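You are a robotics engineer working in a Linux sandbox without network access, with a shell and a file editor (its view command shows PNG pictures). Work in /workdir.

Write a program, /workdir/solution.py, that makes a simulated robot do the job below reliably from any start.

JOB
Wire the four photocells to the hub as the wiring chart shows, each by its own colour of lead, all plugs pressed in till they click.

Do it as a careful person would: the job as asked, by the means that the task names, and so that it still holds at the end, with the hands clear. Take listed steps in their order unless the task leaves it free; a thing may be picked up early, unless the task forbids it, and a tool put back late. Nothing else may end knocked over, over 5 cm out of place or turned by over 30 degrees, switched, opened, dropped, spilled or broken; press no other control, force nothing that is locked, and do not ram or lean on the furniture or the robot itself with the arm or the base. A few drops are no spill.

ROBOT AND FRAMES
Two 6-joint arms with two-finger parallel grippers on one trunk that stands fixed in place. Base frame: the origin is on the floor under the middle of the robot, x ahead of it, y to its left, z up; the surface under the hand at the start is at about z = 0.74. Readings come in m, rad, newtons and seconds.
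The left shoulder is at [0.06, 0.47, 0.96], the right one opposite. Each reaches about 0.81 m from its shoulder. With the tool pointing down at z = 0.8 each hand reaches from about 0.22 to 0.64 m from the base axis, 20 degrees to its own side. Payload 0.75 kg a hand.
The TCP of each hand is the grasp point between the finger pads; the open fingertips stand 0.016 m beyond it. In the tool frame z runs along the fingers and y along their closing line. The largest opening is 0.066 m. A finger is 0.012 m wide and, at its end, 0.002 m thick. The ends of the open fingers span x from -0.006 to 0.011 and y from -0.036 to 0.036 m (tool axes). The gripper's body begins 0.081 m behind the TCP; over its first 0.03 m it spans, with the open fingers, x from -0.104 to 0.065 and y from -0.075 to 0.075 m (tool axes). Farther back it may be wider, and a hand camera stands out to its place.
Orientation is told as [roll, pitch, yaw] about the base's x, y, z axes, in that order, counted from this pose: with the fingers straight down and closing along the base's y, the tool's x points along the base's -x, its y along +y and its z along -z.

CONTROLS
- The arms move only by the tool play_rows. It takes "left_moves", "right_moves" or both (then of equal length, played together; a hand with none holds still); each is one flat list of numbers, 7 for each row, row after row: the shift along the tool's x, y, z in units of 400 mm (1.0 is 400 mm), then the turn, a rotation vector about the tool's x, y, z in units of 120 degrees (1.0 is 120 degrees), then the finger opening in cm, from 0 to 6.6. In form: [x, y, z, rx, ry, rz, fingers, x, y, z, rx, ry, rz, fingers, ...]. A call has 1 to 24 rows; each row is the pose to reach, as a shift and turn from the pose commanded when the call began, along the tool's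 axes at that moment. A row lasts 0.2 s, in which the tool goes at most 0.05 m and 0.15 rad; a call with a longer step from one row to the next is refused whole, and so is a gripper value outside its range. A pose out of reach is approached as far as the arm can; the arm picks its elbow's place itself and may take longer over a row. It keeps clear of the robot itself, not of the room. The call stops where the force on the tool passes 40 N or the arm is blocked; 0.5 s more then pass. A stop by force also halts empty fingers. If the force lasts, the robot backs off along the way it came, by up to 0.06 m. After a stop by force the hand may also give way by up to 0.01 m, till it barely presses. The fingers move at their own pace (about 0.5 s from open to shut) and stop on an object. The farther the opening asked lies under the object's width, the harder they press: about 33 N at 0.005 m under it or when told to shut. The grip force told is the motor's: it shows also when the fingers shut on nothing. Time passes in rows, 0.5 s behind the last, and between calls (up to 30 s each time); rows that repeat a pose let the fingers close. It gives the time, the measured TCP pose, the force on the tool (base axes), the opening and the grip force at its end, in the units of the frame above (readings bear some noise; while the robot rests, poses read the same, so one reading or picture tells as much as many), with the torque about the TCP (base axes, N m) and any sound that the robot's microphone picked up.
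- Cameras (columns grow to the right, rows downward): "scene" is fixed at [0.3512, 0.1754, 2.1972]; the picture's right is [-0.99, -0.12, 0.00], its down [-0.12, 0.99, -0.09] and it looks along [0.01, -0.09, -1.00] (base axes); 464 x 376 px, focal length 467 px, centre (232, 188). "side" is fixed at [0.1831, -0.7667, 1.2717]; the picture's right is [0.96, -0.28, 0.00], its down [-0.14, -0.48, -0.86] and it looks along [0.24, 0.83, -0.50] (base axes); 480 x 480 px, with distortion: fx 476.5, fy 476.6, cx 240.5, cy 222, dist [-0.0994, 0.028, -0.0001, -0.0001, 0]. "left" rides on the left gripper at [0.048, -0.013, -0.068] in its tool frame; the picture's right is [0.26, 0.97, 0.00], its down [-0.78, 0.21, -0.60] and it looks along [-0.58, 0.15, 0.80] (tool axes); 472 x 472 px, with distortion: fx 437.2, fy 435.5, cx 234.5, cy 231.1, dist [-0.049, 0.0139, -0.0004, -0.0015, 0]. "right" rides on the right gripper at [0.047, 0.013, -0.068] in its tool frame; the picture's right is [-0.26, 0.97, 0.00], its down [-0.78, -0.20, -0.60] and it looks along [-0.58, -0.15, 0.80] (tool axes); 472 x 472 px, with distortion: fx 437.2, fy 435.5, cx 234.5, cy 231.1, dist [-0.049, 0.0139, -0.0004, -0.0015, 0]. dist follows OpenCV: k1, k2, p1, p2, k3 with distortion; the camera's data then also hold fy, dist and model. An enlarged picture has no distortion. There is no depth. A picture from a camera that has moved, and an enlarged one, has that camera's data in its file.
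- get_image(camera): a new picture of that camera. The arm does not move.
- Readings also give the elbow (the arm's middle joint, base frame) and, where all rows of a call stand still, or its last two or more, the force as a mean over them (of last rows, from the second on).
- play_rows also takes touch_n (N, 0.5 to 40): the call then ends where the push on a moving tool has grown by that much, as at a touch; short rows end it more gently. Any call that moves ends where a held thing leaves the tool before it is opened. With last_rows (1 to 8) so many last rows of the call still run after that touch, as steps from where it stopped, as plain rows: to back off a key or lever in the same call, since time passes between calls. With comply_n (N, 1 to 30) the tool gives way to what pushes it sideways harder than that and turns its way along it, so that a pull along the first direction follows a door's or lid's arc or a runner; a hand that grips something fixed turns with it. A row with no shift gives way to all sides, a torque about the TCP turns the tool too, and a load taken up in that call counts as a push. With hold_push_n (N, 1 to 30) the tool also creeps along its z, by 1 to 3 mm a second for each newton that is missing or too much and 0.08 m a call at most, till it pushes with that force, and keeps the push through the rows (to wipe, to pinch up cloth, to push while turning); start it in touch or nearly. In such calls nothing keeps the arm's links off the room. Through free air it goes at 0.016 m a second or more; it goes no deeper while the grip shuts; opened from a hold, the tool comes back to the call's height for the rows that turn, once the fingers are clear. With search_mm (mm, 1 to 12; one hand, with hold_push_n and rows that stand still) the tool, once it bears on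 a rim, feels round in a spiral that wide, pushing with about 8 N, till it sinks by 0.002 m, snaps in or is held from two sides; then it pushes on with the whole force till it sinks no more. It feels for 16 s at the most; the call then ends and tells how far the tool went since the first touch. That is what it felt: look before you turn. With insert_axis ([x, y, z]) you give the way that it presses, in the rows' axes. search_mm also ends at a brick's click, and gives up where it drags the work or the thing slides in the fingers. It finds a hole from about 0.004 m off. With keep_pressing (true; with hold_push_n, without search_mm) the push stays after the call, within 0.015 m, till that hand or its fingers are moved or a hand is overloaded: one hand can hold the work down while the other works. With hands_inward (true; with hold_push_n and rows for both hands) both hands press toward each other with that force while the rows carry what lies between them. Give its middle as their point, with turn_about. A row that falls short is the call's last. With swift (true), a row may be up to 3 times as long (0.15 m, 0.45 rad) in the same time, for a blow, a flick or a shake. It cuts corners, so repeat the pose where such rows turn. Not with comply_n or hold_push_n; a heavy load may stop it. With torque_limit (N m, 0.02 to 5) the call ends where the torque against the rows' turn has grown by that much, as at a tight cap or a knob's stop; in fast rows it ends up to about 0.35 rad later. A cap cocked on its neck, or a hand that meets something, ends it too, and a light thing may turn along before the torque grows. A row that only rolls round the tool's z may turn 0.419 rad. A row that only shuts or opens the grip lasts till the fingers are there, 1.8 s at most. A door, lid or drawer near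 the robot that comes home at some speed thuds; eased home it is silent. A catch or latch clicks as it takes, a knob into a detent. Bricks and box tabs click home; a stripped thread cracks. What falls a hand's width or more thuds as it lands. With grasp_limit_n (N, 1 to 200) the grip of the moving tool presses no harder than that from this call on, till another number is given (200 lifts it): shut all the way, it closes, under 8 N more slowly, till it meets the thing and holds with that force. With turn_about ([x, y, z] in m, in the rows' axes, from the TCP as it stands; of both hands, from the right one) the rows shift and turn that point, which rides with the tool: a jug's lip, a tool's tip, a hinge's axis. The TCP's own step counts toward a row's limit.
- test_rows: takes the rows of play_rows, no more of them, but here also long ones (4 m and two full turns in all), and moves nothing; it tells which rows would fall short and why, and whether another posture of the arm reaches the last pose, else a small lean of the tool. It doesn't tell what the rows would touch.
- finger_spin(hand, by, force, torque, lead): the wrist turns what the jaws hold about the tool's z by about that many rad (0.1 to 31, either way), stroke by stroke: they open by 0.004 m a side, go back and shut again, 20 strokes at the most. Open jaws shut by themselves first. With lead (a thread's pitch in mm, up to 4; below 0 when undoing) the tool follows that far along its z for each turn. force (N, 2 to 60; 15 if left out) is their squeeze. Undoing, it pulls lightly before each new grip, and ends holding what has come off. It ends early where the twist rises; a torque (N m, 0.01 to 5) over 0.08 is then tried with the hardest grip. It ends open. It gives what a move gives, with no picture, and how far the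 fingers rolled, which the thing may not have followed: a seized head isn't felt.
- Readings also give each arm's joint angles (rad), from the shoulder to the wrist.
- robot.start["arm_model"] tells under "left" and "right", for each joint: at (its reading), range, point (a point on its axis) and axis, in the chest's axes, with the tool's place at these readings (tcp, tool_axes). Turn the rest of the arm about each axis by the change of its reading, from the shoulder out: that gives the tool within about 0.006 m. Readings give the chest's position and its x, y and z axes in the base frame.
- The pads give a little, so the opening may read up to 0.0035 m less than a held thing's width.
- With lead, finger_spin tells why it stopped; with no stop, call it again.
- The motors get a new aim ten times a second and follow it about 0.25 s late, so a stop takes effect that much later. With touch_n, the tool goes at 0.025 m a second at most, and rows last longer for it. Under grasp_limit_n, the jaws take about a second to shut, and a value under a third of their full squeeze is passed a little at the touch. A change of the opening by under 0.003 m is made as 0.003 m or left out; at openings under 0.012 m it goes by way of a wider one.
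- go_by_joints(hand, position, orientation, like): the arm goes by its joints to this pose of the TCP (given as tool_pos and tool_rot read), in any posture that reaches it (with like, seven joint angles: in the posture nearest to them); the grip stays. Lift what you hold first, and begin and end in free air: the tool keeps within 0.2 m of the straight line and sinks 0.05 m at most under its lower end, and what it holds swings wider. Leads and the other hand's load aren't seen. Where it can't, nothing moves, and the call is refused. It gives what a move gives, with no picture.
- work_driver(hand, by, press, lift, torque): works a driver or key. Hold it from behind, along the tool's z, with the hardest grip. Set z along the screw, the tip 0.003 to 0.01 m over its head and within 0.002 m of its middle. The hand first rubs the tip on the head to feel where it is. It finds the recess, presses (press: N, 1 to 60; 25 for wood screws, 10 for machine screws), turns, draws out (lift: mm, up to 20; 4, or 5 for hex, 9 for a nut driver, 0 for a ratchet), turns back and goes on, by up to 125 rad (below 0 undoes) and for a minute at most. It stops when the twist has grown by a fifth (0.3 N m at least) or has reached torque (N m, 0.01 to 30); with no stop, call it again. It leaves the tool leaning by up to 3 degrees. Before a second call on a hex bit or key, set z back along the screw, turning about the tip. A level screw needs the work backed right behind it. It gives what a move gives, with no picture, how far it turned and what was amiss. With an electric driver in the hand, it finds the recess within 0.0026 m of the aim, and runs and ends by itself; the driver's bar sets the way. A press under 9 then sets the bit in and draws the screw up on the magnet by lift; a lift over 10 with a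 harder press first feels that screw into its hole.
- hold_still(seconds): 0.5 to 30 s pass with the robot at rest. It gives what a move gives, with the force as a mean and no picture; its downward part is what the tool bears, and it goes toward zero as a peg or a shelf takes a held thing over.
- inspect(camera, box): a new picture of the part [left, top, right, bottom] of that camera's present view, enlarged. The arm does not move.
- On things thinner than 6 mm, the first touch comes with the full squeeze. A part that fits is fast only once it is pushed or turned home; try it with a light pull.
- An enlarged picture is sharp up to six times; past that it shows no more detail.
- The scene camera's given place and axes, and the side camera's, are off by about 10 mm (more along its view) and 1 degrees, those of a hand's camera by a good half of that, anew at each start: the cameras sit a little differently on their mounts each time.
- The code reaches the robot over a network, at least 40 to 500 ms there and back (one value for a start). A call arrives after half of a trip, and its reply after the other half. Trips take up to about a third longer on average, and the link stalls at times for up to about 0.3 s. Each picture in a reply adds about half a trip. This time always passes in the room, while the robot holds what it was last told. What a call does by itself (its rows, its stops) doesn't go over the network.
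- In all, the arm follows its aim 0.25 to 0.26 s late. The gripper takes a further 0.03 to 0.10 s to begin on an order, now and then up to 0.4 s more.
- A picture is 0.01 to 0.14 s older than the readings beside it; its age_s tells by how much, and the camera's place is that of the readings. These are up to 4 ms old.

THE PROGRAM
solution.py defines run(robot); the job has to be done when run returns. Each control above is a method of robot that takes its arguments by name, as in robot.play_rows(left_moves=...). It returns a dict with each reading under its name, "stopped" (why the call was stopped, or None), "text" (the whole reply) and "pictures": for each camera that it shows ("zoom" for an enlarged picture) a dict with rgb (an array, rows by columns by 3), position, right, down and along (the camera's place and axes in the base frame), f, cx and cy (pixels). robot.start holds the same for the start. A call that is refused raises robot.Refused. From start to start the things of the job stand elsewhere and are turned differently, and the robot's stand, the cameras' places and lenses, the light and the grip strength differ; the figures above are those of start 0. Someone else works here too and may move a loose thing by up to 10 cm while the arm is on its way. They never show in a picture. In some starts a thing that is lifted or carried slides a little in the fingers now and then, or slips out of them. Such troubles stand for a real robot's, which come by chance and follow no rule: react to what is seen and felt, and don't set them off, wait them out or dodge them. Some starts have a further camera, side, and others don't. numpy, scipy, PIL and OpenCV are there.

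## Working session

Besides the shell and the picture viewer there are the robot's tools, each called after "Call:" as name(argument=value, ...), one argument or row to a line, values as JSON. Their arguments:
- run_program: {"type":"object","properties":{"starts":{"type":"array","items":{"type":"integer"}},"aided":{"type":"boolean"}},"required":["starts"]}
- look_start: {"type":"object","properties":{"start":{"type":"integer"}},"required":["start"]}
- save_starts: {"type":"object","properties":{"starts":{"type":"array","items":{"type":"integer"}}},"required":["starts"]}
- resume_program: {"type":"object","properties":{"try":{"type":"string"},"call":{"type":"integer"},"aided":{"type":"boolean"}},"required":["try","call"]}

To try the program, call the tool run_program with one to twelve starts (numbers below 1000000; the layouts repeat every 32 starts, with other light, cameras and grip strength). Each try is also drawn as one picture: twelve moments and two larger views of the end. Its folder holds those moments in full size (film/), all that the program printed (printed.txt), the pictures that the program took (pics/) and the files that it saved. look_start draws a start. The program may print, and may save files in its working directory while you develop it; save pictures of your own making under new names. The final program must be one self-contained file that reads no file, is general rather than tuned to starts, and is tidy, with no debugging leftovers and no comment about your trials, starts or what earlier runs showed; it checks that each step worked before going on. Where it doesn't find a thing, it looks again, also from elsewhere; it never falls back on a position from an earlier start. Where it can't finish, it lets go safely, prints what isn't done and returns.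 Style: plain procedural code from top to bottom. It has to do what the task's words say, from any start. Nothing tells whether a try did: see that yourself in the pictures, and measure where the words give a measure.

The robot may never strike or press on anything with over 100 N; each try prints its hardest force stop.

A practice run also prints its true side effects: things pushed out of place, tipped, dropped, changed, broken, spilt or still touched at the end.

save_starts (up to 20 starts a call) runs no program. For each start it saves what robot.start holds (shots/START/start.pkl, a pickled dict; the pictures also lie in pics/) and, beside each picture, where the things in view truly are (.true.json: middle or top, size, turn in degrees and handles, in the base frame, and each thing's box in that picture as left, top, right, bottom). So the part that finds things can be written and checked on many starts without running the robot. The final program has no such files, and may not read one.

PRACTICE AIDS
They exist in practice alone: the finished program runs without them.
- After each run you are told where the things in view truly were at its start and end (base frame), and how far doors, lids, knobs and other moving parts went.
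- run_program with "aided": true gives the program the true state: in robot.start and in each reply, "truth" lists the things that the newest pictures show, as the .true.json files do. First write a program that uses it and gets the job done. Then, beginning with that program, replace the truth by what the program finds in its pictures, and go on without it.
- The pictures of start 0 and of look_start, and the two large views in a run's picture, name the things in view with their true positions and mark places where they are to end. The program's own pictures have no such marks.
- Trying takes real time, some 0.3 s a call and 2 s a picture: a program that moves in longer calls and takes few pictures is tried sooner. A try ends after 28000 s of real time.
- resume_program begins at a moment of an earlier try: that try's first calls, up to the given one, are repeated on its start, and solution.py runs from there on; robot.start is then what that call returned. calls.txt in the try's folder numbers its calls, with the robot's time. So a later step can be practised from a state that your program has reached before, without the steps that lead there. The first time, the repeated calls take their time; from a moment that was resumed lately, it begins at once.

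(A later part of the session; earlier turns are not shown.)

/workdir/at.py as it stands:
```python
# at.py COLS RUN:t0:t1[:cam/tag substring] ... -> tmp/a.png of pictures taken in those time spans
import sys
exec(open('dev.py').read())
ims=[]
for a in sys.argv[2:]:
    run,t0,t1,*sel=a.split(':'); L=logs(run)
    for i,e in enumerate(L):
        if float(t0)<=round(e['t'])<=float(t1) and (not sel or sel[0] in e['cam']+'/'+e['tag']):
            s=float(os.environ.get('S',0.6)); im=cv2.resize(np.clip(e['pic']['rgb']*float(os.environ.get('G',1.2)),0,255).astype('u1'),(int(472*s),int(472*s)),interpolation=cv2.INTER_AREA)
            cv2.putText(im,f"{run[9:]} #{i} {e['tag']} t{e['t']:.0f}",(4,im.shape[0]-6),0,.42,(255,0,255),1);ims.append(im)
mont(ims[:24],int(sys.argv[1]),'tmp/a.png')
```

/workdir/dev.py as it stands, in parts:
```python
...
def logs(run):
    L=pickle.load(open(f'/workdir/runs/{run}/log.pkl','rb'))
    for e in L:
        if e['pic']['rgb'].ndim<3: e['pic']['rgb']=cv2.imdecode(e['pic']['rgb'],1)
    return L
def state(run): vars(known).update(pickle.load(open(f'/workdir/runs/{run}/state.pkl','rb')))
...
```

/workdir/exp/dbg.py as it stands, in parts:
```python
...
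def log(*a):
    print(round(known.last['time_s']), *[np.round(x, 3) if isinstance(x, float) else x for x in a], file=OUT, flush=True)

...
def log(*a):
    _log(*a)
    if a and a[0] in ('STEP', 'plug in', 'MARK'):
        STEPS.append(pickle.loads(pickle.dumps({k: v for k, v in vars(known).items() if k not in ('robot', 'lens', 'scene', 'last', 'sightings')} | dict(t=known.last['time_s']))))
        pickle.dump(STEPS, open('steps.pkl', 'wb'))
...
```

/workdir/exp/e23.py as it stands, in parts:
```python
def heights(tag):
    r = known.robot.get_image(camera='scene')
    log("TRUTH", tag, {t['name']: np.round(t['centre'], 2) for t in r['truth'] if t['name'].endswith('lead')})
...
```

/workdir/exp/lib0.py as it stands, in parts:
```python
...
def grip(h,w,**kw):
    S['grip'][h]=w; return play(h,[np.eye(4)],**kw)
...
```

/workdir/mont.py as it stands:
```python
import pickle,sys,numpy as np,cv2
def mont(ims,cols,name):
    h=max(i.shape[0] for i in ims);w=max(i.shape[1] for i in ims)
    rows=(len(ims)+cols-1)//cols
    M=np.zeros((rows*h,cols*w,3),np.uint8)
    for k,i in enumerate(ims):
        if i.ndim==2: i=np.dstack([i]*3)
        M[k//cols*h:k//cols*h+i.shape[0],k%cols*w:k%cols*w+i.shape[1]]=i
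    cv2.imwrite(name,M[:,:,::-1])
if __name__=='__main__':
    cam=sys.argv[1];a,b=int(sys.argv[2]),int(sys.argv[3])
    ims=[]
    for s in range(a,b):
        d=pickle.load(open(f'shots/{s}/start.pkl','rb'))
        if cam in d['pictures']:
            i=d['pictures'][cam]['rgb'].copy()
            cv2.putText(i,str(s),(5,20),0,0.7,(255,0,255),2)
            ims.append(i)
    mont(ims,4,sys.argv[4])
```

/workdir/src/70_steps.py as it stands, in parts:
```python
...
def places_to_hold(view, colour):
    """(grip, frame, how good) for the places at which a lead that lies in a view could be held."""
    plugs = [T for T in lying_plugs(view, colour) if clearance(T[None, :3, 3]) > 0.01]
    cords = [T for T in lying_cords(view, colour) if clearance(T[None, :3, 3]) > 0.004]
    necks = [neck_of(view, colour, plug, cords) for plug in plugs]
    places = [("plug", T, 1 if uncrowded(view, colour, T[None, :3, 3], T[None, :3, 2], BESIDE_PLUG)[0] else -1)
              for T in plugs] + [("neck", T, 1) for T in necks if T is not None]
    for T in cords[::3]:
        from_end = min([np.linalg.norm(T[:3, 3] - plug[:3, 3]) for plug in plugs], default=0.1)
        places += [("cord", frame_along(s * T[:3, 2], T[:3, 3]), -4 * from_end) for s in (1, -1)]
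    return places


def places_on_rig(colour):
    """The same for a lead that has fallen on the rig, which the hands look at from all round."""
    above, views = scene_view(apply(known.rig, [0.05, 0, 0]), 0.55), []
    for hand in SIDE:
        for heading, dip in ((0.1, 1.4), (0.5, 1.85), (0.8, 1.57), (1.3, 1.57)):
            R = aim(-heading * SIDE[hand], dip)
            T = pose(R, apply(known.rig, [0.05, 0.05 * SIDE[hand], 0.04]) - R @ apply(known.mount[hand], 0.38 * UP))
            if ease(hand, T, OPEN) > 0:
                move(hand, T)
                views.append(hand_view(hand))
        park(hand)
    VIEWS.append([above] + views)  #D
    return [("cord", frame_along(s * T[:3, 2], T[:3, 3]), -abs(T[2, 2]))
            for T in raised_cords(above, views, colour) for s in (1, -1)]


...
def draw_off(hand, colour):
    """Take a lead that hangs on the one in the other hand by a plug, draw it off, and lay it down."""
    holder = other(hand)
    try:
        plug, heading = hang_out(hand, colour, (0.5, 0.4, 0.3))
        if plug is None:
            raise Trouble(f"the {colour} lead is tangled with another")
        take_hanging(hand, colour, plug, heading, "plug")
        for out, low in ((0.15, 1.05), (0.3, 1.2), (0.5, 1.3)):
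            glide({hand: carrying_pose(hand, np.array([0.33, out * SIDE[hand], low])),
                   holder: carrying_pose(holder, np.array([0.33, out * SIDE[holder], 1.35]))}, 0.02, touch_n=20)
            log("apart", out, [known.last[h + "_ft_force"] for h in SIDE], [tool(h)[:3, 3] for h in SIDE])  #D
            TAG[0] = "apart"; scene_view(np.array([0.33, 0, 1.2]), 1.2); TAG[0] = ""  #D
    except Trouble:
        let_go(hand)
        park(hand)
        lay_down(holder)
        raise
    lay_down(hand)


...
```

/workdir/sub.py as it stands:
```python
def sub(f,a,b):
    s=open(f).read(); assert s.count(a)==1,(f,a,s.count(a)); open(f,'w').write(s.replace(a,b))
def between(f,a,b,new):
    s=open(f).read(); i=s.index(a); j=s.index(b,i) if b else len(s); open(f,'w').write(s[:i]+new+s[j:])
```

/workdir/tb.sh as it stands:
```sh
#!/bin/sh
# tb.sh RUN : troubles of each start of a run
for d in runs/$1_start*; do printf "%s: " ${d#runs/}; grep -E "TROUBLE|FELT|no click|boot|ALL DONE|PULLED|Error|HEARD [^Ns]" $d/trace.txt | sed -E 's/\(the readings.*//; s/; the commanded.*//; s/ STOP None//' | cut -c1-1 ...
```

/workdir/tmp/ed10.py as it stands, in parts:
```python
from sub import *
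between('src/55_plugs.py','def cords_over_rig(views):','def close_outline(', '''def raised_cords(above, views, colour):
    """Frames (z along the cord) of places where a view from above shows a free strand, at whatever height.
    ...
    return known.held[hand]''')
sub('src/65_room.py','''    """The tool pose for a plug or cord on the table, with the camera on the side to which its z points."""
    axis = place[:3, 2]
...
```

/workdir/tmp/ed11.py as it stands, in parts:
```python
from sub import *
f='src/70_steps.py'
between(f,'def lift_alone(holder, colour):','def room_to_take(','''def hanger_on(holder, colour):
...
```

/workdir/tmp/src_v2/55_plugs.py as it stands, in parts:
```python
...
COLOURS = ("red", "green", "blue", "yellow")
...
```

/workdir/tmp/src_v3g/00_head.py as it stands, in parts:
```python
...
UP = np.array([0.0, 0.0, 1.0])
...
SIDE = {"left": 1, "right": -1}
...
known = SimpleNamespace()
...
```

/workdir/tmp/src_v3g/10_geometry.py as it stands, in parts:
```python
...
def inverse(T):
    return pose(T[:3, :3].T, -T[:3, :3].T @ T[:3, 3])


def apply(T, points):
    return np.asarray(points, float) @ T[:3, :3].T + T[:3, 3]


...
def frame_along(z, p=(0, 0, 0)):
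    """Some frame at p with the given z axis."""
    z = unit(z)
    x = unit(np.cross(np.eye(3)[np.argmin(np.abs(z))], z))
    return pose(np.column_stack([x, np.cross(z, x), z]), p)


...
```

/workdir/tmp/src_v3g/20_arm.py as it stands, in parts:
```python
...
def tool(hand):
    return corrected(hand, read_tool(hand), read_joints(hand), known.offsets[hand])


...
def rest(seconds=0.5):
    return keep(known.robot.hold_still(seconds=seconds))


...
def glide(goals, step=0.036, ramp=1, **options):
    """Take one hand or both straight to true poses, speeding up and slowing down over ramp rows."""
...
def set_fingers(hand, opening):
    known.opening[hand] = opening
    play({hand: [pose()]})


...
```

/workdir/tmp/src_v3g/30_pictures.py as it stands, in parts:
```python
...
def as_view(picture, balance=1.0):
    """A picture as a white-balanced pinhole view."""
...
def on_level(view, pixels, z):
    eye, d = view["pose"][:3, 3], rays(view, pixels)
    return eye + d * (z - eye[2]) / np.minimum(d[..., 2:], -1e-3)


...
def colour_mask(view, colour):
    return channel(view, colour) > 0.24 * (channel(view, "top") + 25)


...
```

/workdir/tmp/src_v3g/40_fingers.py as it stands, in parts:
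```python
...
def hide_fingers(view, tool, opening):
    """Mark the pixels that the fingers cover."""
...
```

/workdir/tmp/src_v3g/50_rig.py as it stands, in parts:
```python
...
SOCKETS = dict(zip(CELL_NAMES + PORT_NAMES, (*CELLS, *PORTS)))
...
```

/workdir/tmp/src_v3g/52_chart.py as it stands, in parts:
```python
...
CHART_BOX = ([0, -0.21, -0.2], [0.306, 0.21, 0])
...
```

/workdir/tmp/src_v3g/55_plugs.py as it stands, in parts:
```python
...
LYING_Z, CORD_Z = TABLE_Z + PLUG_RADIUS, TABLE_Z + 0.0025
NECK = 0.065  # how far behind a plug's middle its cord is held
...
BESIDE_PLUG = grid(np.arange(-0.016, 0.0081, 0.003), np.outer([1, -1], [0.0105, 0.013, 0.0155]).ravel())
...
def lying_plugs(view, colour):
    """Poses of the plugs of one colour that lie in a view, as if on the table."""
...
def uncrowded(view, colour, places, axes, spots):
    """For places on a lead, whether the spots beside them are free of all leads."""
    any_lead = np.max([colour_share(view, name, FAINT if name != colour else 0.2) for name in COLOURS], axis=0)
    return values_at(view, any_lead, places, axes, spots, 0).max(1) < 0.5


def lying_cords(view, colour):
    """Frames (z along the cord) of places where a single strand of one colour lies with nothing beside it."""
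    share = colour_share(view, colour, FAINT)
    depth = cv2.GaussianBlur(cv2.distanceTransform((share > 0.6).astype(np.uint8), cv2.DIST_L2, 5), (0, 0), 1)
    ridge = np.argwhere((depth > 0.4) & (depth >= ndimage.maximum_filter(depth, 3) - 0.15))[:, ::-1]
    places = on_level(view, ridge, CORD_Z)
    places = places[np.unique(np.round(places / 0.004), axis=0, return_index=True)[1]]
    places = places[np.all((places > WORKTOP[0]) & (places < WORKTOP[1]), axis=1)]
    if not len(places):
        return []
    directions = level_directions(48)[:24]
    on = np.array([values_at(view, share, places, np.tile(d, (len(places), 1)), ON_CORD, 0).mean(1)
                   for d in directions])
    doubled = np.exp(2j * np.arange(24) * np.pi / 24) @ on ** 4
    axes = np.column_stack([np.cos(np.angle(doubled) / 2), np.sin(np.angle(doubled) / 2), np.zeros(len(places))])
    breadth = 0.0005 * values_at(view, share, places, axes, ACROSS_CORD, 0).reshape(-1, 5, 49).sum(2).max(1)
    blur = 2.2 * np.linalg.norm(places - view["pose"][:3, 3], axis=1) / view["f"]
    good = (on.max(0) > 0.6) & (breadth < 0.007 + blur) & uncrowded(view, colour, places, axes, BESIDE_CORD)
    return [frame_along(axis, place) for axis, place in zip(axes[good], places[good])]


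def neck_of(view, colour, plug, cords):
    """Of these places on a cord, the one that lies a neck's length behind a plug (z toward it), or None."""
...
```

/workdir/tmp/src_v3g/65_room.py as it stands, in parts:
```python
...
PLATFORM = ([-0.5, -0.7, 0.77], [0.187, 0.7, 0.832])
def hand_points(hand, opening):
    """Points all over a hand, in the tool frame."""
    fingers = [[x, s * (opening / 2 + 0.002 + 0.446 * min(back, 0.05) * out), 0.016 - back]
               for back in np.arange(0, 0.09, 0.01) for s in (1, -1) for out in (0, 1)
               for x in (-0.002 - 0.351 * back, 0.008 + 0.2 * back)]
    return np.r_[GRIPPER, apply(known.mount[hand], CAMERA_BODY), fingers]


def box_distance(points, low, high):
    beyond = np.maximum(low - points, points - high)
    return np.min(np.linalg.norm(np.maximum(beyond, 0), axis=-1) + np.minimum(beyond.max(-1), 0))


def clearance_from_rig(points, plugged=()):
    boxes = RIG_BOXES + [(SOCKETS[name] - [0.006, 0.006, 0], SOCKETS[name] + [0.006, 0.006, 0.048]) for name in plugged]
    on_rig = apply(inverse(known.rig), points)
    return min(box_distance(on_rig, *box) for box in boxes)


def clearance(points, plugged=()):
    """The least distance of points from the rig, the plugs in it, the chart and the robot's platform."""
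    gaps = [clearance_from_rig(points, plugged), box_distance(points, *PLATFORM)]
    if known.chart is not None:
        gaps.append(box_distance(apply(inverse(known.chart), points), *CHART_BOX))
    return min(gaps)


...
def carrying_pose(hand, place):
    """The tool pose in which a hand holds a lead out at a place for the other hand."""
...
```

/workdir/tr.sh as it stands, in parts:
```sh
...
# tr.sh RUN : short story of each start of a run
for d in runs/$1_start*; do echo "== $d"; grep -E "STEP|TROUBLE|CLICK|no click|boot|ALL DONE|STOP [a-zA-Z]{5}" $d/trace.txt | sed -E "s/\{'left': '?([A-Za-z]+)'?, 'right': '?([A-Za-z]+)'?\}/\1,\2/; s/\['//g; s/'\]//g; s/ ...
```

```bash
cd /workdir && cat > tmp/ed12.py <<'E'
from sub import *
f='src/70_steps.py'
between(f,'    necks = [neck_of(view, colour, plug, cords) for plug in plugs]','    for T in cords[::3]:','''    places = []
    for plug in plugs:  # of a lead that crosses another, the end that is far from it comes away best
        merit = 1 - 5 * max(0, 0.09 - distance_from_others(view, colour, apply(plug, -NECK * UP)))
        free = uncrowded(view, colour, plug[None, :3, 3], plug[None, :3, 2], BESIDE_PLUG)[0]
        neck = neck_of(view, colour, plug, cords)
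        places += [("plug", plug, merit if free else merit - 2)] + ([] if neck is None else [("neck", neck, merit)])
''')
sub('src/55_plugs.py','def lying_cords(view, colour):','''def distance_from_others(view, colour, place):
    """How far a place on the table lies from the nearest lead of another colour."""
    others = np.argwhere(np.any([colour_mask(view, name) for name in COLOURS if name != colour], axis=0))
    return np.linalg.norm(on_level(view, others[:, ::-1], CORD_Z) - place, axis=1).min(initial=1)


def lying_cords(view, colour):''')
sub(f,'''        for out, low in ((0.15, 1.05), (0.3, 1.2), (0.5, 1.3)):
            glide({hand: carrying_pose(hand, np.array([0.33, out * SIDE[hand], low])),
                   holder: carrying_pose(holder, np.array([0.33, out * SIDE[holder], 1.35]))}, 0.02, touch_n=20)
''','''        for out, heights in ((0.13, {hand: 1.27, holder: 1.48}), (0.5, {hand: 1.3, holder: 1.35})):
            glide({name: carrying_pose(name, np.array([0.33, out * SIDE[name], heights[name]])) for name in SIDE},
                  0.02, touch_n=20)
''')
E
PYTHONPATH=$PYTHONPATH:. python tmp/ed12.py; cat > tmp/nk2.py <<'E'
exec(open('dev.py').read())
import re
for run in sorted(glob.glob('runs/041_start*')):
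    run=run[5:]; state(run); L=logs(run); tr=open(f'runs/{run}/trace.txt').read().split('\n')
    col=None; picks=[]
    for l in tr:
        w=l.split()
        if len(w)>2 and w[1]=='STEP': col=w[2]
        if len(w)>3 and w[1]=='pick' and w[2] in SIDE: picks.append((float(w[0]),w[2],col))
    out=[]
    for t,h,c in picks[1::2]:
        e=[e for e in L if e['cam']==h and e['tag']=='' and e['t']<=t+0.6][-1]
        v=as_view(e['pic'],known.balance[h]); v['pose']=e['tool'][h]@known.mount[h]; hide_fingers(v,e['tool'][h],e['width'][h])
        out.append(c[0]+str([int(1e3*distance_from_others(v,c,apply(p,-NECK*UP))) for p in lying_plugs(v,c)]))
    print(run,*out)
E
PYTHONPATH=$PYTHONPATH:. python tmp/nk2.py
```

```text
041_start115 b[1000, 1000] y[111, 87] r[1000, 1000, 1000] g[109, 142]
041_start44 g[78, 124] b[1000, 1000] r[122, 162] y[1000, 1000]
041_start45 g[97, 105] b[1000, 1000] r[112, 145] y[1000, 1000]
041_start68 r[90, 138] y[1000, 1000] g[85, 128] b[1000, 1000]
041_start70 g[25, 59] b[27, 8] b[5, 48, 8] r[63, 109] y[1000, 1000]
041_start74 g[125, 79] b[1000, 1000] r[37, 76] y[168, 42, 184, 236] y[99]
041_start75 g[72, 124] b[1000, 1000] r[83, 67] y[1000, 1000]
041_start83 b[1000, 1000] y[110, 87] r[1000] g[1000, 1000]
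041_start94 g[123, 170] b[1000, 1000] r[4, 31]
041_start95 g[101, 93] b[1000, 1000] r[84, 55] y[52] y[1000, 1000]
```

```bash
cd /workdir && cat > tmp/ed13.py <<'E'
from sub import *
sub('src/65_room.py','''def clearance(points, plugged=()):
    """The least distance of points from the rig, the plugs in it, the chart and the robot's platform."""
    gaps = [clearance_from_rig(points, plugged), box_distance(points, *PLATFORM)]
    if known.chart is not None:
        gaps.append(box_distance(apply(inverse(known.chart), points), *CHART_BOX))
    return min(gaps)
''','''def clearance_from_chart(points):
    return np.inf if known.chart is None else box_distance(apply(inverse(known.chart), points), *CHART_BOX)


def clearance(points, plugged=()):
    """The least distance of points from the rig, the plugs in it, the chart and the robot's platform."""
    return min(clearance_from_rig(points, plugged), clearance_from_chart(points), box_distance(points, *PLATFORM))
''')
sub('src/70_steps.py','''    return [("cord", frame_along(s * T[:3, 2], T[:3, 3]), -abs(T[2, 2]))
            for T in raised_cords(above, views, colour) for s in (1, -1)]
''','''    return [("cord", frame_along(s * T[:3, 2], T[:3, 3]), -abs(T[2, 2])) for T in raised_cords(above, views, colour)
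            if clearance_from_chart(T[None, :3, 3]) > 0.025 for s in (1, -1)]
''')
E
PYTHONPATH=$PYTHONPATH:. python tmp/ed13.py; cat > exp/slip.py <<'E'
# whole job with injected slips
_glide = glide
RNG = []
def glide(goals, *a, **k):
    if not RNG:
        RNG.append(np.random.default_rng(int(1e4 * abs(known.robot.start['left_tool_pos'][0]) + 1e4 * abs(known.robot.start['right_tool_pos'][1]))))
        RNG.append(0)
    for h in goals:
        far = np.linalg.norm(goals[h][:3, 3] - tool(h)[:3, 3])
        if known.grip[h] and tool(h)[2, 3] > 0.85 and far > 0.04 and RNG[1] < 3 and RNG[0].random() < 0.05:
            RNG[1] += 1
            log("INJECT", h, known.grip, tool(h)[:3, 3])
            set_fingers(h, 0.04); rest(0.5); set_fingers(h, 0)
    return _glide(goals, *a, **k)
E
cat exp/slip.py exp/job.py > exp/slipjob.py; ./build.sh exp/slipjob.py; sed -i 's/grep -E "TROUBLE|/grep -E "INJECT|TROUBLE|/' tb.sh
```

```text
2181 solution.py
```

Call:
run_program(
  starts=[0,1,2,3,5,7],
  aided=true,
)

```text
start 0: the program ran to its end; ended at 1768 s after 888 calls; force stops 2, the hardest at 49 N; side effects: none; picture: runs/048_start0/film.png
truly, at the start (base frame, m): yellow lead middle [0.463, -0.377, 0.743]; yellow plug middle [0.349, -0.318, 0.746], turned -106.0 degrees; yellow plug middle [0.335, -0.365, 0.746], turned -106.0 degrees; green lead middle [0.386, 0.276, 0.743]; green plug middle [0.289, 0.343, 0.746], turned -130.0 degrees; green plug middle [0.258, 0.306, 0.746], turned -130.0 degrees; blue lead middle [0.521, 0.461, 0.743]; blue plug middle [0.396, 0.489, 0.746], turned -92.0 degrees; blue plug middle [0.394, 0.441, 0.746], turned -92.0 degrees; red lead middle [0.373, -0.105, 0.743]; red plug middle [0.277, -0.038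, 0.746], turned -58.0 degrees; red plug middle [0.303, -0.078, 0.746], turned -58.0 degrees; wiring chart middle [0.701, 0.09, 0.873], turned -83.0 degrees
truly, at the end (base frame, m): yellow lead middle [0.401, 0.119, 0.845]; yellow plug middle [0.4, 0.023, 0.801], turned 114.0 degrees; yellow plug middle [0.511, 0.191, 0.838], turned 74.0 degrees; green lead middle [0.476, 0.131, 0.833]; green plug middle [0.512, 0.117, 0.837], turned -87.0 degrees; green plug middle [0.4, 0.174, 0.802], turned 99.0 degrees; blue lead middle [0.461, -0.013, 0.821]; blue plug middle [0.4, -0.015, 0.802], turned -154.0 degrees; blue plug middle [0.512, 0.043, 0.837], turned -73.0 degrees; red lead middle [0.437, 0.048, 0.84]; red plug middle [0.4, 0.099, 0.802], turned -121.0 degrees; red plug middle [0.511, -0.031, 0.837], turned -71.0 degrees; short belt module middle [0.325, -0.72, 0.747], turned -91.0 degrees; long belt module middle [0.235, -0.735, 0.747], turned -88.0 degrees; long belt module middle [0.415, -0.735, 0.747], turned -91.0 degrees; long belt module middle [0.325, -0.835, 0.747], turned -93.0 degrees
The red lead is put down again: stopped in row 3 (right hand): the force on the tool passed its limit at 49 N (the readings are from after the stop); the commanded pose is now the measured one.
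All four photocells are wired; each plug clicked home.

start 1: the program ran to its end; ended at 1380 s after 959 calls; force stops 1, the hardest at 40 N; side effects: none; picture: runs/048_start1/film.png
truly, at the start (base frame, m): yellow lead middle [0.349, -0.313, 0.744]; yellow plug middle [0.229, -0.296, 0.746], turned -89.0 degrees; yellow plug middle [0.219, -0.343, 0.746], turned -83.0 degrees; green lead middle [0.35, 0.241, 0.743]; green plug middle [0.222, 0.23, 0.746], turned -74.0 degrees; green plug middle [0.235, 0.184, 0.746], turned -74.0 degrees; blue lead middle [0.387, 0.338, 0.743]; blue plug middle [0.26, 0.325, 0.746], turned -74.0 degrees; blue plug middle [0.274, 0.279, 0.746], turned -74.0 degrees; red lead middle [0.388, -0.255, 0.744]; red plug middle [0.269, -0.208, 0.746], turned -101.0 degrees; red plug middle [0.261, -0.255, 0.746], turned -101.0 degrees; wiring chart middle [0.652, 0.111, 0.873], turned -89.0 degrees
truly, at the end (base frame, m): yellow lead middle [0.363, 0.079, 0.901]; yellow plug middle [0.462, 0.141, 0.839], turned -116.0 degrees; yellow plug middle [0.35, -0.027, 0.801], turned -94.0 degrees; green lead middle [0.394, 0.046, 0.828]; green plug middle [0.35, 0.125, 0.801], turned -86.0 degrees; green plug middle [0.462, 0.067, 0.838], turned -67.0 degrees; blue lead middle [0.385, -0.026, 0.837]; blue plug middle [0.462, -0.007, 0.838], turned -84.0 degrees; blue plug middle [0.35, -0.065, 0.801], turned -34.0 degrees; red lead middle [0.41, 0.037, 0.851]; red plug middle [0.35, 0.049, 0.801], turned 64.0 degrees; red plug middle [0.462, -0.08, 0.838], turned 109.0 degrees; short belt module middle [0.275, -0.77, 0.747], turned -91.0 degrees; long belt module middle [0.185, -0.785, 0.747], turned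 -88.0 degrees; long belt module middle [0.365, -0.785, 0.747], turned -91.0 degrees; long belt module middle [0.275, -0.885, 0.747], turned -93.0 degrees
The blue lead is put down again: the right hand has lost the lead.
All four photocells are wired; each plug clicked home.

start 2: the program ran to its end; ended at 1335 s after 853 calls; force stops 0; side effects: none; picture: runs/048_start2/film.png
truly, at the start (base frame, m): yellow lead middle [0.364, -0.3, 0.743]; yellow plug middle [0.271, -0.211, 0.746], turned -123.0 degrees; yellow plug middle [0.245, -0.251, 0.746], turned -123.0 degrees; green lead middle [0.496, 0.397, 0.743]; green plug middle [0.368, 0.389, 0.746], turned -76.0 degrees; green plug middle [0.38, 0.343, 0.746], turned -76.0 degrees; blue lead middle [0.497, 0.497, 0.743]; blue plug middle [0.37, 0.507, 0.746], turned -83.0 degrees; blue plug middle [0.375, 0.459, 0.746], turned -83.0 degrees; red lead middle [0.476, -0.158, 0.743]; red plug middle [0.387, -0.067, 0.746], turned -125.0 degrees; red plug middle [0.359, -0.106, 0.746], turned -125.0 degrees; wiring chart middle [0.642, 0.092, 0.873], turned -86.0 degrees
truly, at the end (base frame, m): yellow lead middle [0.451, 0.122, 0.856]; yellow plug middle [0.462, 0.241, 0.838], turned -139.0 degrees; yellow plug middle [0.349, 0.074, 0.802], turned -98.0 degrees; green lead middle [0.425, 0.167, 0.833]; green plug middle [0.462, 0.167, 0.837], turned -103.0 degrees; green plug middle [0.35, 0.225, 0.801], turned 8.0 degrees; blue lead middle [0.351, 0.066, 0.838]; blue plug middle [0.35, 0.035, 0.803], turned 163.0 degrees; blue plug middle [0.462, 0.093, 0.838], turned -89.0 degrees; red lead middle [0.404, 0.119, 0.822]; red plug middle [0.462, 0.019, 0.838], turned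 -111.0 degrees; red plug middle [0.35, 0.149, 0.801], turned -42.0 degrees; short belt module middle [0.275, -0.67, 0.747], turned -91.0 degrees; long belt module middle [0.185, -0.685, 0.747], turned -88.0 degrees; long belt module middle [0.365, -0.685, 0.747], turned -91.0 degrees; long belt module middle [0.275, -0.785, 0.747], turned -93.0 degrees
All four photocells are wired; each plug clicked home.

start 3: the program ran to its end; ended at 1342 s after 877 calls; force stops 2, the hardest at 51 N; side effects: none; picture: runs/048_start3/film.png
truly, at the start (base frame, m): yellow lead middle [0.533, -0.315, 0.743]; yellow plug middle [0.407, -0.341, 0.746], turned -67.0 degrees; yellow plug middle [0.426, -0.385, 0.746], turned -67.0 degrees; green lead middle [0.508, 0.339, 0.743]; green plug middle [0.384, 0.307, 0.746], turned -64.0 degrees; green plug middle [0.405, 0.263, 0.746], turned -64.0 degrees; blue lead middle [0.387, 0.342, 0.743]; blue plug middle [0.275, 0.344, 0.746], turned -103.0 degrees; blue plug middle [0.264, 0.297, 0.746], turned -103.0 degrees; red lead middle [0.517, -0.192, 0.743]; red plug middle [0.393, -0.162, 0.746], turned -93.0 degrees; red plug middle [0.39, -0.21, 0.746], turned -93.0 degrees; wiring chart middle [0.697, 0.067, 0.873], turned -85.0 degrees
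truly, at the end (base frame, m): yellow lead middle [0.417, 0.078, 0.91]; yellow plug middle [0.512, 0.141, 0.837], turned -159.0 degrees; yellow plug middle [0.4, -0.027, 0.801], turned -29.0 degrees; green lead middle [0.475, 0.086, 0.836]; green plug middle [0.512, 0.067, 0.837], turned 122.0 degrees; green plug middle [0.401, 0.124, 0.802], turned 12.0 degrees; blue lead middle [0.484, -0.09, 0.839]; blue plug middle [0.512, -0.007, 0.838], turned 93.0 degrees; blue plug middle [0.4, -0.065, 0.801], turned 135.0 degrees; red lead middle [0.474, 0.016, 0.862]; red plug middle [0.4, 0.049, 0.801], turned 138.0 degrees; red plug middle [0.512, -0.081, 0.837], turned -29.0 degrees; short belt module middle [0.325, -0.77, 0.747], turned -91.0 degrees; long belt module middle [0.235, -0.785, 0.747], turned -88.0 degrees; long belt module middle [0.415, -0.785, 0.747], turned -91.0 degrees; short belt module middle [0.235, -0.885, 0.747], turned -88.0 degrees
The green lead is put down again: stopped in row 3 (left hand): the force on the tool passed its limit at 41 N (the readings are from after the stop); the commanded pose is now the measured one.
All four photocells are wired; each plug clicked home.

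start 5: the program ran to its end; ended at 1312 s after 745 calls; force stops 0; side effects: none; picture: runs/048_start5/film.png
truly, at the start (base frame, m): yellow lead middle [0.474, -0.29, 0.743]; yellow plug middle [0.347, -0.269, 0.746], turned -89.0 degrees; yellow plug middle [0.348, -0.317, 0.746], turned -89.0 degrees; green lead middle [0.34, 0.164, 0.743]; green plug middle [0.241, 0.142, 0.746], turned -101.0 degrees; green plug middle [0.232, 0.095, 0.746], turned -101.0 degrees; blue lead middle [0.338, 0.239, 0.743]; blue plug middle [0.234, 0.27, 0.746], turned -123.0 degrees; blue plug middle [0.208, 0.23, 0.746], turned -123.0 degrees; red lead middle [0.352, -0.127, 0.761]; red plug middle [0.237, -0.161, 0.746], turned -67.0 degrees; red plug middle [0.256, -0.205, 0.746], turned -67.0 degrees; wiring chart middle [0.679, -0.093, 0.873], turned -90.0 degrees
truly, at the end (base frame, m): yellow lead middle [0.44, -0.041, 0.877]; yellow plug middle [0.462, 0.091, 0.838], turned -159.0 degrees; yellow plug middle [0.35, -0.077, 0.801], turned 177.0 degrees; green lead middle [0.449, 0.081, 0.834]; green plug middle [0.351, 0.075, 0.802], turned -52.0 degrees; green plug middle [0.462, 0.017, 0.837], turned 151.0 degrees; blue lead middle [0.415, -0.141, 0.827]; blue plug middle [0.462, -0.057, 0.837], turned 93.0 degrees; blue plug middle [0.35, -0.115, 0.801], turned 89.0 degrees; red lead middle [0.441, -0.018, 0.867]; red plug middle [0.351, -0.001, 0.802], turned -76.0 degrees; red plug middle [0.462, -0.131, 0.837], turned 37.0 degrees; long belt module middle [0.365, -0.835, 0.747], turned -91.0 degrees
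All four photocells are wired; each plug clicked home.

start 7: the program ran to its end; ended at 1144 s after 744 calls; force stops 0; side effects: none; picture: runs/048_start7/film.png
truly, at the start (base frame, m): yellow lead middle [0.395, -0.539, 0.743]; yellow plug middle [0.302, -0.451, 0.746], turned -122.0 degrees; yellow plug middle [0.276, -0.492, 0.746], turned -122.0 degrees; green lead middle [0.396, 0.105, 0.745]; green plug middle [0.286, 0.074, 0.746], turned -81.0 degrees; green plug middle [0.294, 0.026, 0.746], turned -81.0 degrees; blue lead middle [0.478, 0.223, 0.743]; blue plug middle [0.368, 0.289, 0.746], turned -110.0 degrees; blue plug middle [0.351, 0.244, 0.746], turned -110.0 degrees; red lead middle [0.436, -0.264, 0.743]; red plug middle [0.307, -0.291, 0.746], turned -53.0 degrees; red plug middle [0.336, -0.329, 0.746], turned -53.0 degrees
truly, at the end (base frame, m): yellow lead middle [0.452, -0.076, 0.827]; yellow plug middle [0.401, -0.127, 0.802], turned -10.0 degrees; yellow plug middle [0.511, 0.041, 0.838], turned -108.0 degrees; green lead middle [0.445, 0.043, 0.843]; green plug middle [0.512, -0.032, 0.837], turned -105.0 degrees; green plug middle [0.4, 0.025, 0.802], turned 65.0 degrees; blue lead middle [0.461, -0.183, 0.831]; blue plug middle [0.4, -0.164, 0.801], turned -76.0 degrees; blue plug middle [0.512, -0.107, 0.838], turned -81.0 degrees; red lead middle [0.477, -0.095, 0.832]; red plug middle [0.4, -0.051, 0.801], turned 47.0 degrees; red plug middle [0.512, -0.181, 0.838], turned -34.0 degrees; long belt module middle [0.415, -0.885, 0.747], turned -91.0 degrees
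All four photocells are wired; each plug clicked home.
```

```bash
cd /workdir; ./tb.sh 048 | fold -w 250
```

```text
048_start0: 724 INJECT right {'left': None, 'right': 'neck'} [ 0.3022 -0.0216  1.3327]|726 HEARD thud|734 TROUBLE the right hand has lost the lead|790 INJECT left {'left': 'neck', 'right': None} [ 0.2977 -0.0123  0.9637]|828 TROUBLE the left hand has
 lost the lead|872 TROUBLE stopped in row 1 (right hand): the force on the tool passed its limit at 45 N |910 TROUBLE stopped in row 3 (right hand): the force on the tool passed its limit at 49 N |1063 INJECT right {'left': 'plug', 'right': 'cord'} [
 0.3    -0.0212  1.2781]|1064 HEARD thud|1161 HEARD thud|1767 ALL DONE|
048_start1: 313 TROUBLE stopped in row 1 (left hand): the force on the tool passed its limit at 40 N |340 INJECT left {'left': 'plug', 'right': None} [0.3497 0.3292 1.3397]|341 HEARD thud, thud, thud|356 TROUBLE the left hand has lost the lead|430 IN
JECT left {'left': 'plug', 'right': None} [0.3022 0.0217 1.3325]|499 TROUBLE the left hand holds the cord instead of the plug|685 INJECT right {'left': 'neck', 'right': 'plug'} [ 0.461  -0.009   0.9587]|691 TROUBLE the right hand has lost the lead|13
80 ALL DONE|
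048_start2: 172 INJECT right {'left': 'plug', 'right': 'neck'} [ 0.3287 -0.0018  1.0194]|568 INJECT left {'left': 'neck', 'right': 'plug'} [0.5813 0.2303 1.153 ]|569 HEARD thud, thud|612 TROUBLE the left hand has lost the lead|690 HEARD pop|741 INJEC
T left {'left': 'plug', 'right': None} [0.3591 0.3628 1.3285]|812 TROUBLE the left hand holds the cord instead of the plug|1334 ALL DONE|
048_start3: 167 INJECT left {'left': 'neck', 'right': 'plug'} [0.2999 0.0199 1.3325]|168 HEARD thud, thud|214 TROUBLE the left hand has lost the lead|280 HEARD pop|321 INJECT left {'left': 'plug', 'right': None} [0.3575 0.3579 1.1902]|323 HEARD thud|
330 INJECT left {'left': 'plug', 'right': None} [0.3626 0.3646 1.39  ]|388 TROUBLE the left hand has lost the lead|481 TROUBLE stopped in row 17 (right hand): the force on the tool passed its limit at 51 N |485 TROUBLE stopped in row 3 (left hand): t
he force on the tool passed its limit at 41 N |1342 ALL DONE|
048_start5: 156 INJECT left {'left': 'plug', 'right': None} [0.3514 0.1469 1.3404]|175 TROUBLE the left hand holds the cord instead of the plug|896 INJECT right {'left': 'neck', 'right': 'plug'} [ 0.3189 -0.0985  1.3092]|898 HEARD thud|906 TROUBLE th
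e red plug does not show between the fingers|1311 ALL DONE|
048_start7: 423 INJECT left {'left': 'neck', 'right': None} [ 0.4319 -0.1365  1.1028]|771 INJECT right {'left': None, 'right': 'neck'} [ 0.3285 -0.5256  0.9586]|772 HEARD thud|790 TROUBLE the right hand has lost the lead|832 INJECT right {'left': Non
e, 'right': 'plug'} [ 0.3313 -0.5028  1.3395]|834 HEARD thud, thud|841 TROUBLE the right hand has lost the lead|1144 ALL DONE|
```

```bash
cd /workdir && p(){ awk -v a=$2 -v b=$3 '$1>=a && $1<=b' runs/$1/trace.txt | grep -vE "hanging|grip (left|right) (neck|plug|cord)|  press|comb" | sed -E 's/\(the readings.*//' | cut -c1-170; }; p 048_start1 255 335; echo; p 048_start0 780 925; echo; p 048_start3 385 500
```

```text
255 tip error [-0.0927  0.3833  1.886 ] [-0.6, 1.2, 2.0]
256 tip error [-0.4961 -0.2479 -1.723 ] [-3.6, -8.9, 4.4]
270 HEARD snap STOP None
272 CLICK port 1 [0. 0.] 0
285 grip left None 66.1 0.0
285 grip right None 23.6 0.1
294 STEP blue ['left', 'right'] {'left': None, 'right': None} ['PUSHER', 'port 6']
294 pick left neck [0.3293 0.3453 0.7425] [-0.9573 -0.2891 -0.    ] 2.0
306 pick left neck [0.3301 0.3433 0.7425] [-0.9525 -0.3045 -0.    ] 2.0
311 pick error [-0.0032  0.      0.0018] [-7.1, 5.0, 12.7]
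312 pick error [-0.0028 -0.      0.0016] [-14.9, 6.3, 29.5]
313 HEARD None STOP stopped in row 1 (left hand): the force on the tool passed its limit at 40 N 
313 TROUBLE stopped in row 1 (left hand): the force on the tool passed its limit at 40 N 
314 grip left None 15.2 0.0
314 grip right None 65.7 0.0
320 STEP blue ['left', 'right'] {'left': None, 'right': None} ['PUSHER', 'port 6']
320 pick left plug [0.2678 0.3265 0.7463] [-0.9397 -0.342   0.    ] 2.7
325 pick left plug [0.2631 0.3228 0.7463] [-0.9397 -0.342   0.    ] 2.7
328 pick error [ 0.0022 -0.0011  0.0016] [-5.2, 2.8, 12.3]
329 pick error [ 0.0021 -0.0009  0.0016] [1.6, 0.7, 18.8]

790 INJECT left {'left': 'neck', 'right': None} [ 0.2977 -0.0123  0.9637]
828 TROUBLE the left hand has lost the lead
831 grip left None 0.0 25.0
831 grip right None 65.9 0.0
850 grip left None 65.9 0.1
850 grip right None 65.9 0.0
852 STEP red ['right', 'left'] {'left': None, 'right': None} ['OUTFEED', 'port 3']
852 pick right plug [ 0.2809 -0.1322  0.7463] [-0.6428 -0.766   0.    ] 2.43
861 pick right plug [ 0.2836 -0.1286  0.7463] [-0.6428 -0.766   0.    ] 2.202
868 pick error [0.0027 0.0038 0.0116] [-8.5, -12.3, 17.5]
870 pick error [0.0034 0.0043 0.0102] [-13.9, -18.1, 30.4]
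872 HEARD None STOP stopped in row 1 (right hand): the force on the tool passed its limit at 45 N 
872 TROUBLE stopped in row 1 (right hand): the force on the tool passed its limit at 45 N 
874 grip left None 65.9 0.0
874 grip right None 16.3 0.0
891 STEP red ['right', 'left'] {'left': None, 'right': None} ['OUTFEED', 'port 3']
891 pick right plug [ 0.2846 -0.1306  0.7463] [-0.6428 -0.766   0.    ] 2.293
900 pick right plug [ 0.284  -0.1288  0.7463] [-0.6428 -0.766   0.    ] 2.217
908 pick error [0.0007 0.0026 0.0114] [-16.7, -20.3, 20.0]
910 HEARD None STOP stopped in row 3 (right hand): the force on the tool passed its limit at 49 N 
910 TROUBLE stopped in row 3 (right hand): the force on the tool passed its limit at 49 N 
912 grip left None 65.9 0.0
912 grip right None 28.2 0.0

388 TROUBLE the left hand has lost the lead
389 grip left None 0.0 26.3
389 grip right None 65.8 0.0
410 grip left None 65.9 0.0
410 grip right None 65.8 0.1
411 STEP green ['left', 'right'] {'left': None, 'right': None} ['WIDE', 'port 1']
411 pick left plug [0.3379 0.359  0.7463] [0.866 0.5   0.   ] 1.784
419 pick left cord [0.296  0.3737 0.7425] [0.1631 0.9866 0.    ] 0.852
426 pick error [-0.0016 -0.0013  0.0008] [-5.2, 5.0, 6.6]
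426 pick error [-0.0002 -0.0012  0.0004] [-1.8, -4.3, 19.9]
451 moved red [np.int64(0), np.int64(1)]
451 moved blue [np.int64(0), np.int64(0)]
451 moved yellow [np.int64(1), np.int64(1)]
451 STEP green ['left', 'right'] {'left': 'cord', 'right': None} ['WIDE', 'port 1']
473 drop cord [-0.0056  0.0255  0.3673]
476 gap 0.156
477 STEP green ['left', 'right'] {'left': 'cord', 'right': 'plug'} ['WIDE', 'port 1']
481 HEARD None STOP stopped in row 17 (right hand): the force on the tool passed its limit at 51 N 
481 TROUBLE stopped in row 17 (right hand): the force on the tool passed its limit at 51 N 
482 STEP green ['left', 'right'] {'left': 'cord', 'right': 'plug'} ['WIDE', 'port 1']
485 HEARD None STOP stopped in row 3 (left hand): the force on the tool passed its limit at 41 N 
485 TROUBLE stopped in row 3 (left hand): the force on the tool passed its limit at 41 N 
498 lay [0.3    0.4    0.7463] [-1.  0.  0.]
```

```bash
cd /workdir && S=0.7 PYTHONPATH=$PYTHONPATH:. python at.py 5 048_start1:300:314 048_start0:855:911 048_start3:474:486
```

```text
(no output)
```

View /workdir/tmp/a.png

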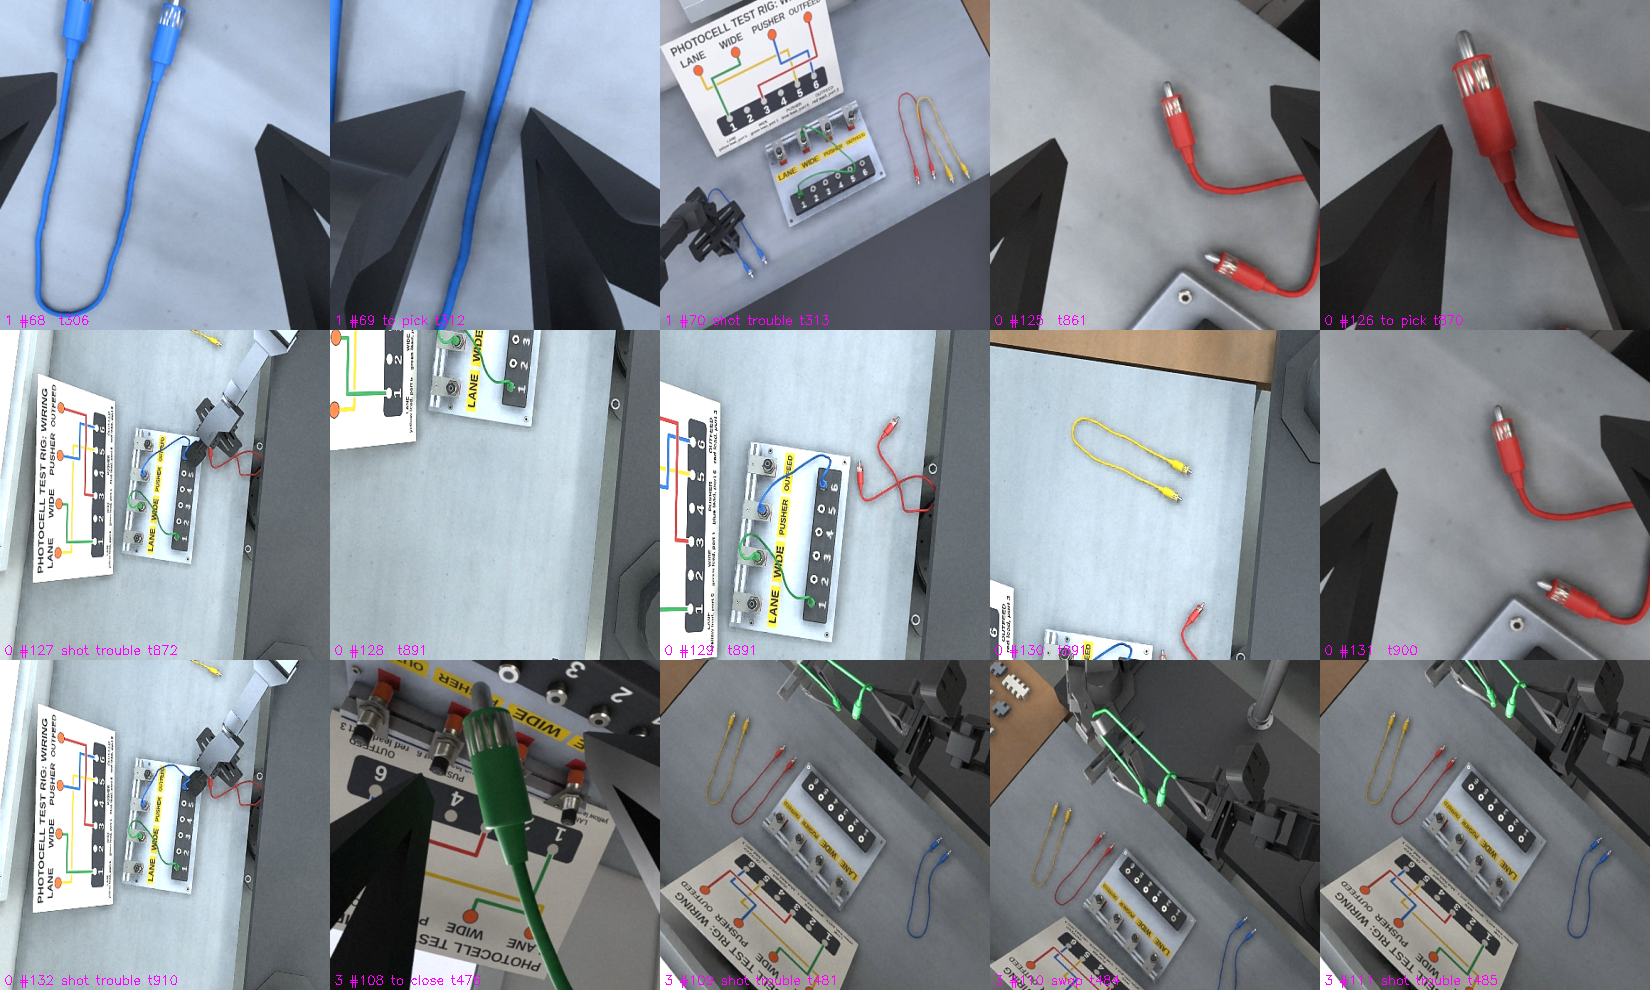

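```bash
cd /workdir; cat > tmp/pe.py <<'E'
exec(open('dev.py').read())
import re
rows=[]
for f in sorted(glob.glob('runs/0[34]*_start*/trace.txt')):
    if f[5:8]<'036': continue
    ls=[l for l in open(f) if 'pick error' in l or re.search(r'pick (left|right)',l)]
    for i,l in enumerate(ls[:-2]):
        if 'error' not in l and 'error' in ls[i+1] and 'error' in ls[i+2]:
            n=lambda s:[float(x) for x in re.findall(r'-?\d+\.\d*(?:e-?\d+)?',s)]
            a,b=n(ls[i+1]),n(ls[i+2]); rows.append([l.split()[3]=='plug',a[2]*1e3,a[5],b[2]*1e3,b[5],np.linalg.norm(b[3:])])
R=np.array(rows,float); print(len(R))
for k in (0,1):
    r=R[R[:,0]==k]; print('plug' if k else 'cord',len(r)); print(np.percentile(r[:,1:],[0,5,25,50,75,95,100],axis=0).round(1))
    for lo,hi in ((-20,0),(0,5),(5,8),(8,11),(11,30)):
        s=r[(r[:,2]>=lo)&(r[:,2]<hi)]
        if len(s): print(lo,hi,len(s),'err1',s[:,1].mean().round(1),'sank',np.percentile(s[:,1]-s[:,3],[10,50,90]).round(1),'F2',np.percentile(s[:,5],[10,50,90]).round(0))
state('048_start0'); L=logs('048_start0'); e=L[126]; T=e['tool']['right']; P=apply(T,hand_points('right',0.028))
print(e['seated']); on=apply(inverse(known.rig),P)-SOCKETS['port 6']
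i=np.argsort(np.linalg.norm(on-[0,0,0.04],axis=1))[:6]; print(on[i], hand_points('right',0.028)[i]); print(clearance(P,e['seated']))
E
PYTHONPATH=$PYTHONPATH:. python tmp/pe.py
```

```text
247
cord 163
[[-1.3  1.2 -2.   2.3  3.4]
 [-0.7  2.1 -1.4  4.2  6.3]
 [ 0.   2.7 -0.7  7.2  9.5]
 [ 0.6  3.7  0.   9.4 12. ]
 [ 1.2  6.4  0.6 12.6 14.6]
 [ 2.8 10.5  1.5 19.8 20.1]
 [ 5.4 13.7  2.6 29.5 33.6]]
0 5 96 err1 0.8 sank [0.1 1.  2.2] F2 [ 7. 10. 13.]
5 8 43 err1 0.4 sank [0.  0.1 0.2] F2 [10. 14. 18.]
8 11 17 err1 0.9 sank [0.  0.1 0.1] F2 [13. 18. 20.]
11 30 7 err1 1.8 sank [0.1 0.2 0.2] F2 [19. 24. 31.]
plug 84
[[-1.4  2.3 -1.7  1.3  2.3]
 [-0.4  2.9 -1.2  4.5  6. ]
 [ 0.2  3.4 -0.3  6.9  9.5]
 [ 0.6  4.2  0.1  9.1 11.5]
 [ 1.4  6.8  0.7 11.7 13.5]
 [ 3.3 10.5  1.8 15.8 18.5]
 [11.6 17.5 10.2 30.4 38. ]]
0 5 47 err1 0.7 sank [0.1 0.9 2. ] F2 [ 6. 10. 12.]
5 8 26 err1 0.8 sank [-0.1  0.1  0.2] F2 [11. 12. 15.]
8 11 7 err1 1.2 sank [0.  0.1 0.5] F2 [14. 16. 18.]
11 30 4 err1 4.4 sank [-0.1  0.   1. ] F2 [19. 19. 32.]
{'WIDE': 'green', 'port 1': 'green', 'PUSHER': 'blue', 'port 6': 'blue'}
[[-0.0014 -0.0088  0.0357]
 [-0.012   0.0004  0.0356]
 [-0.0042 -0.0121  0.027 ]
 [-0.0148 -0.0029  0.0269]
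 [-0.0102 -0.0189  0.0423]
 [-0.0208 -0.0097  0.0422]] [[-0.1045 -0.021  -0.115 ]
 [-0.1045 -0.007  -0.115 ]
 [-0.1045 -0.021  -0.1053]
 [-0.1045 -0.007  -0.1053]
 [-0.0896 -0.021  -0.115 ]
 [-0.0896 -0.007  -0.115 ]]
0.002822273455436841
```

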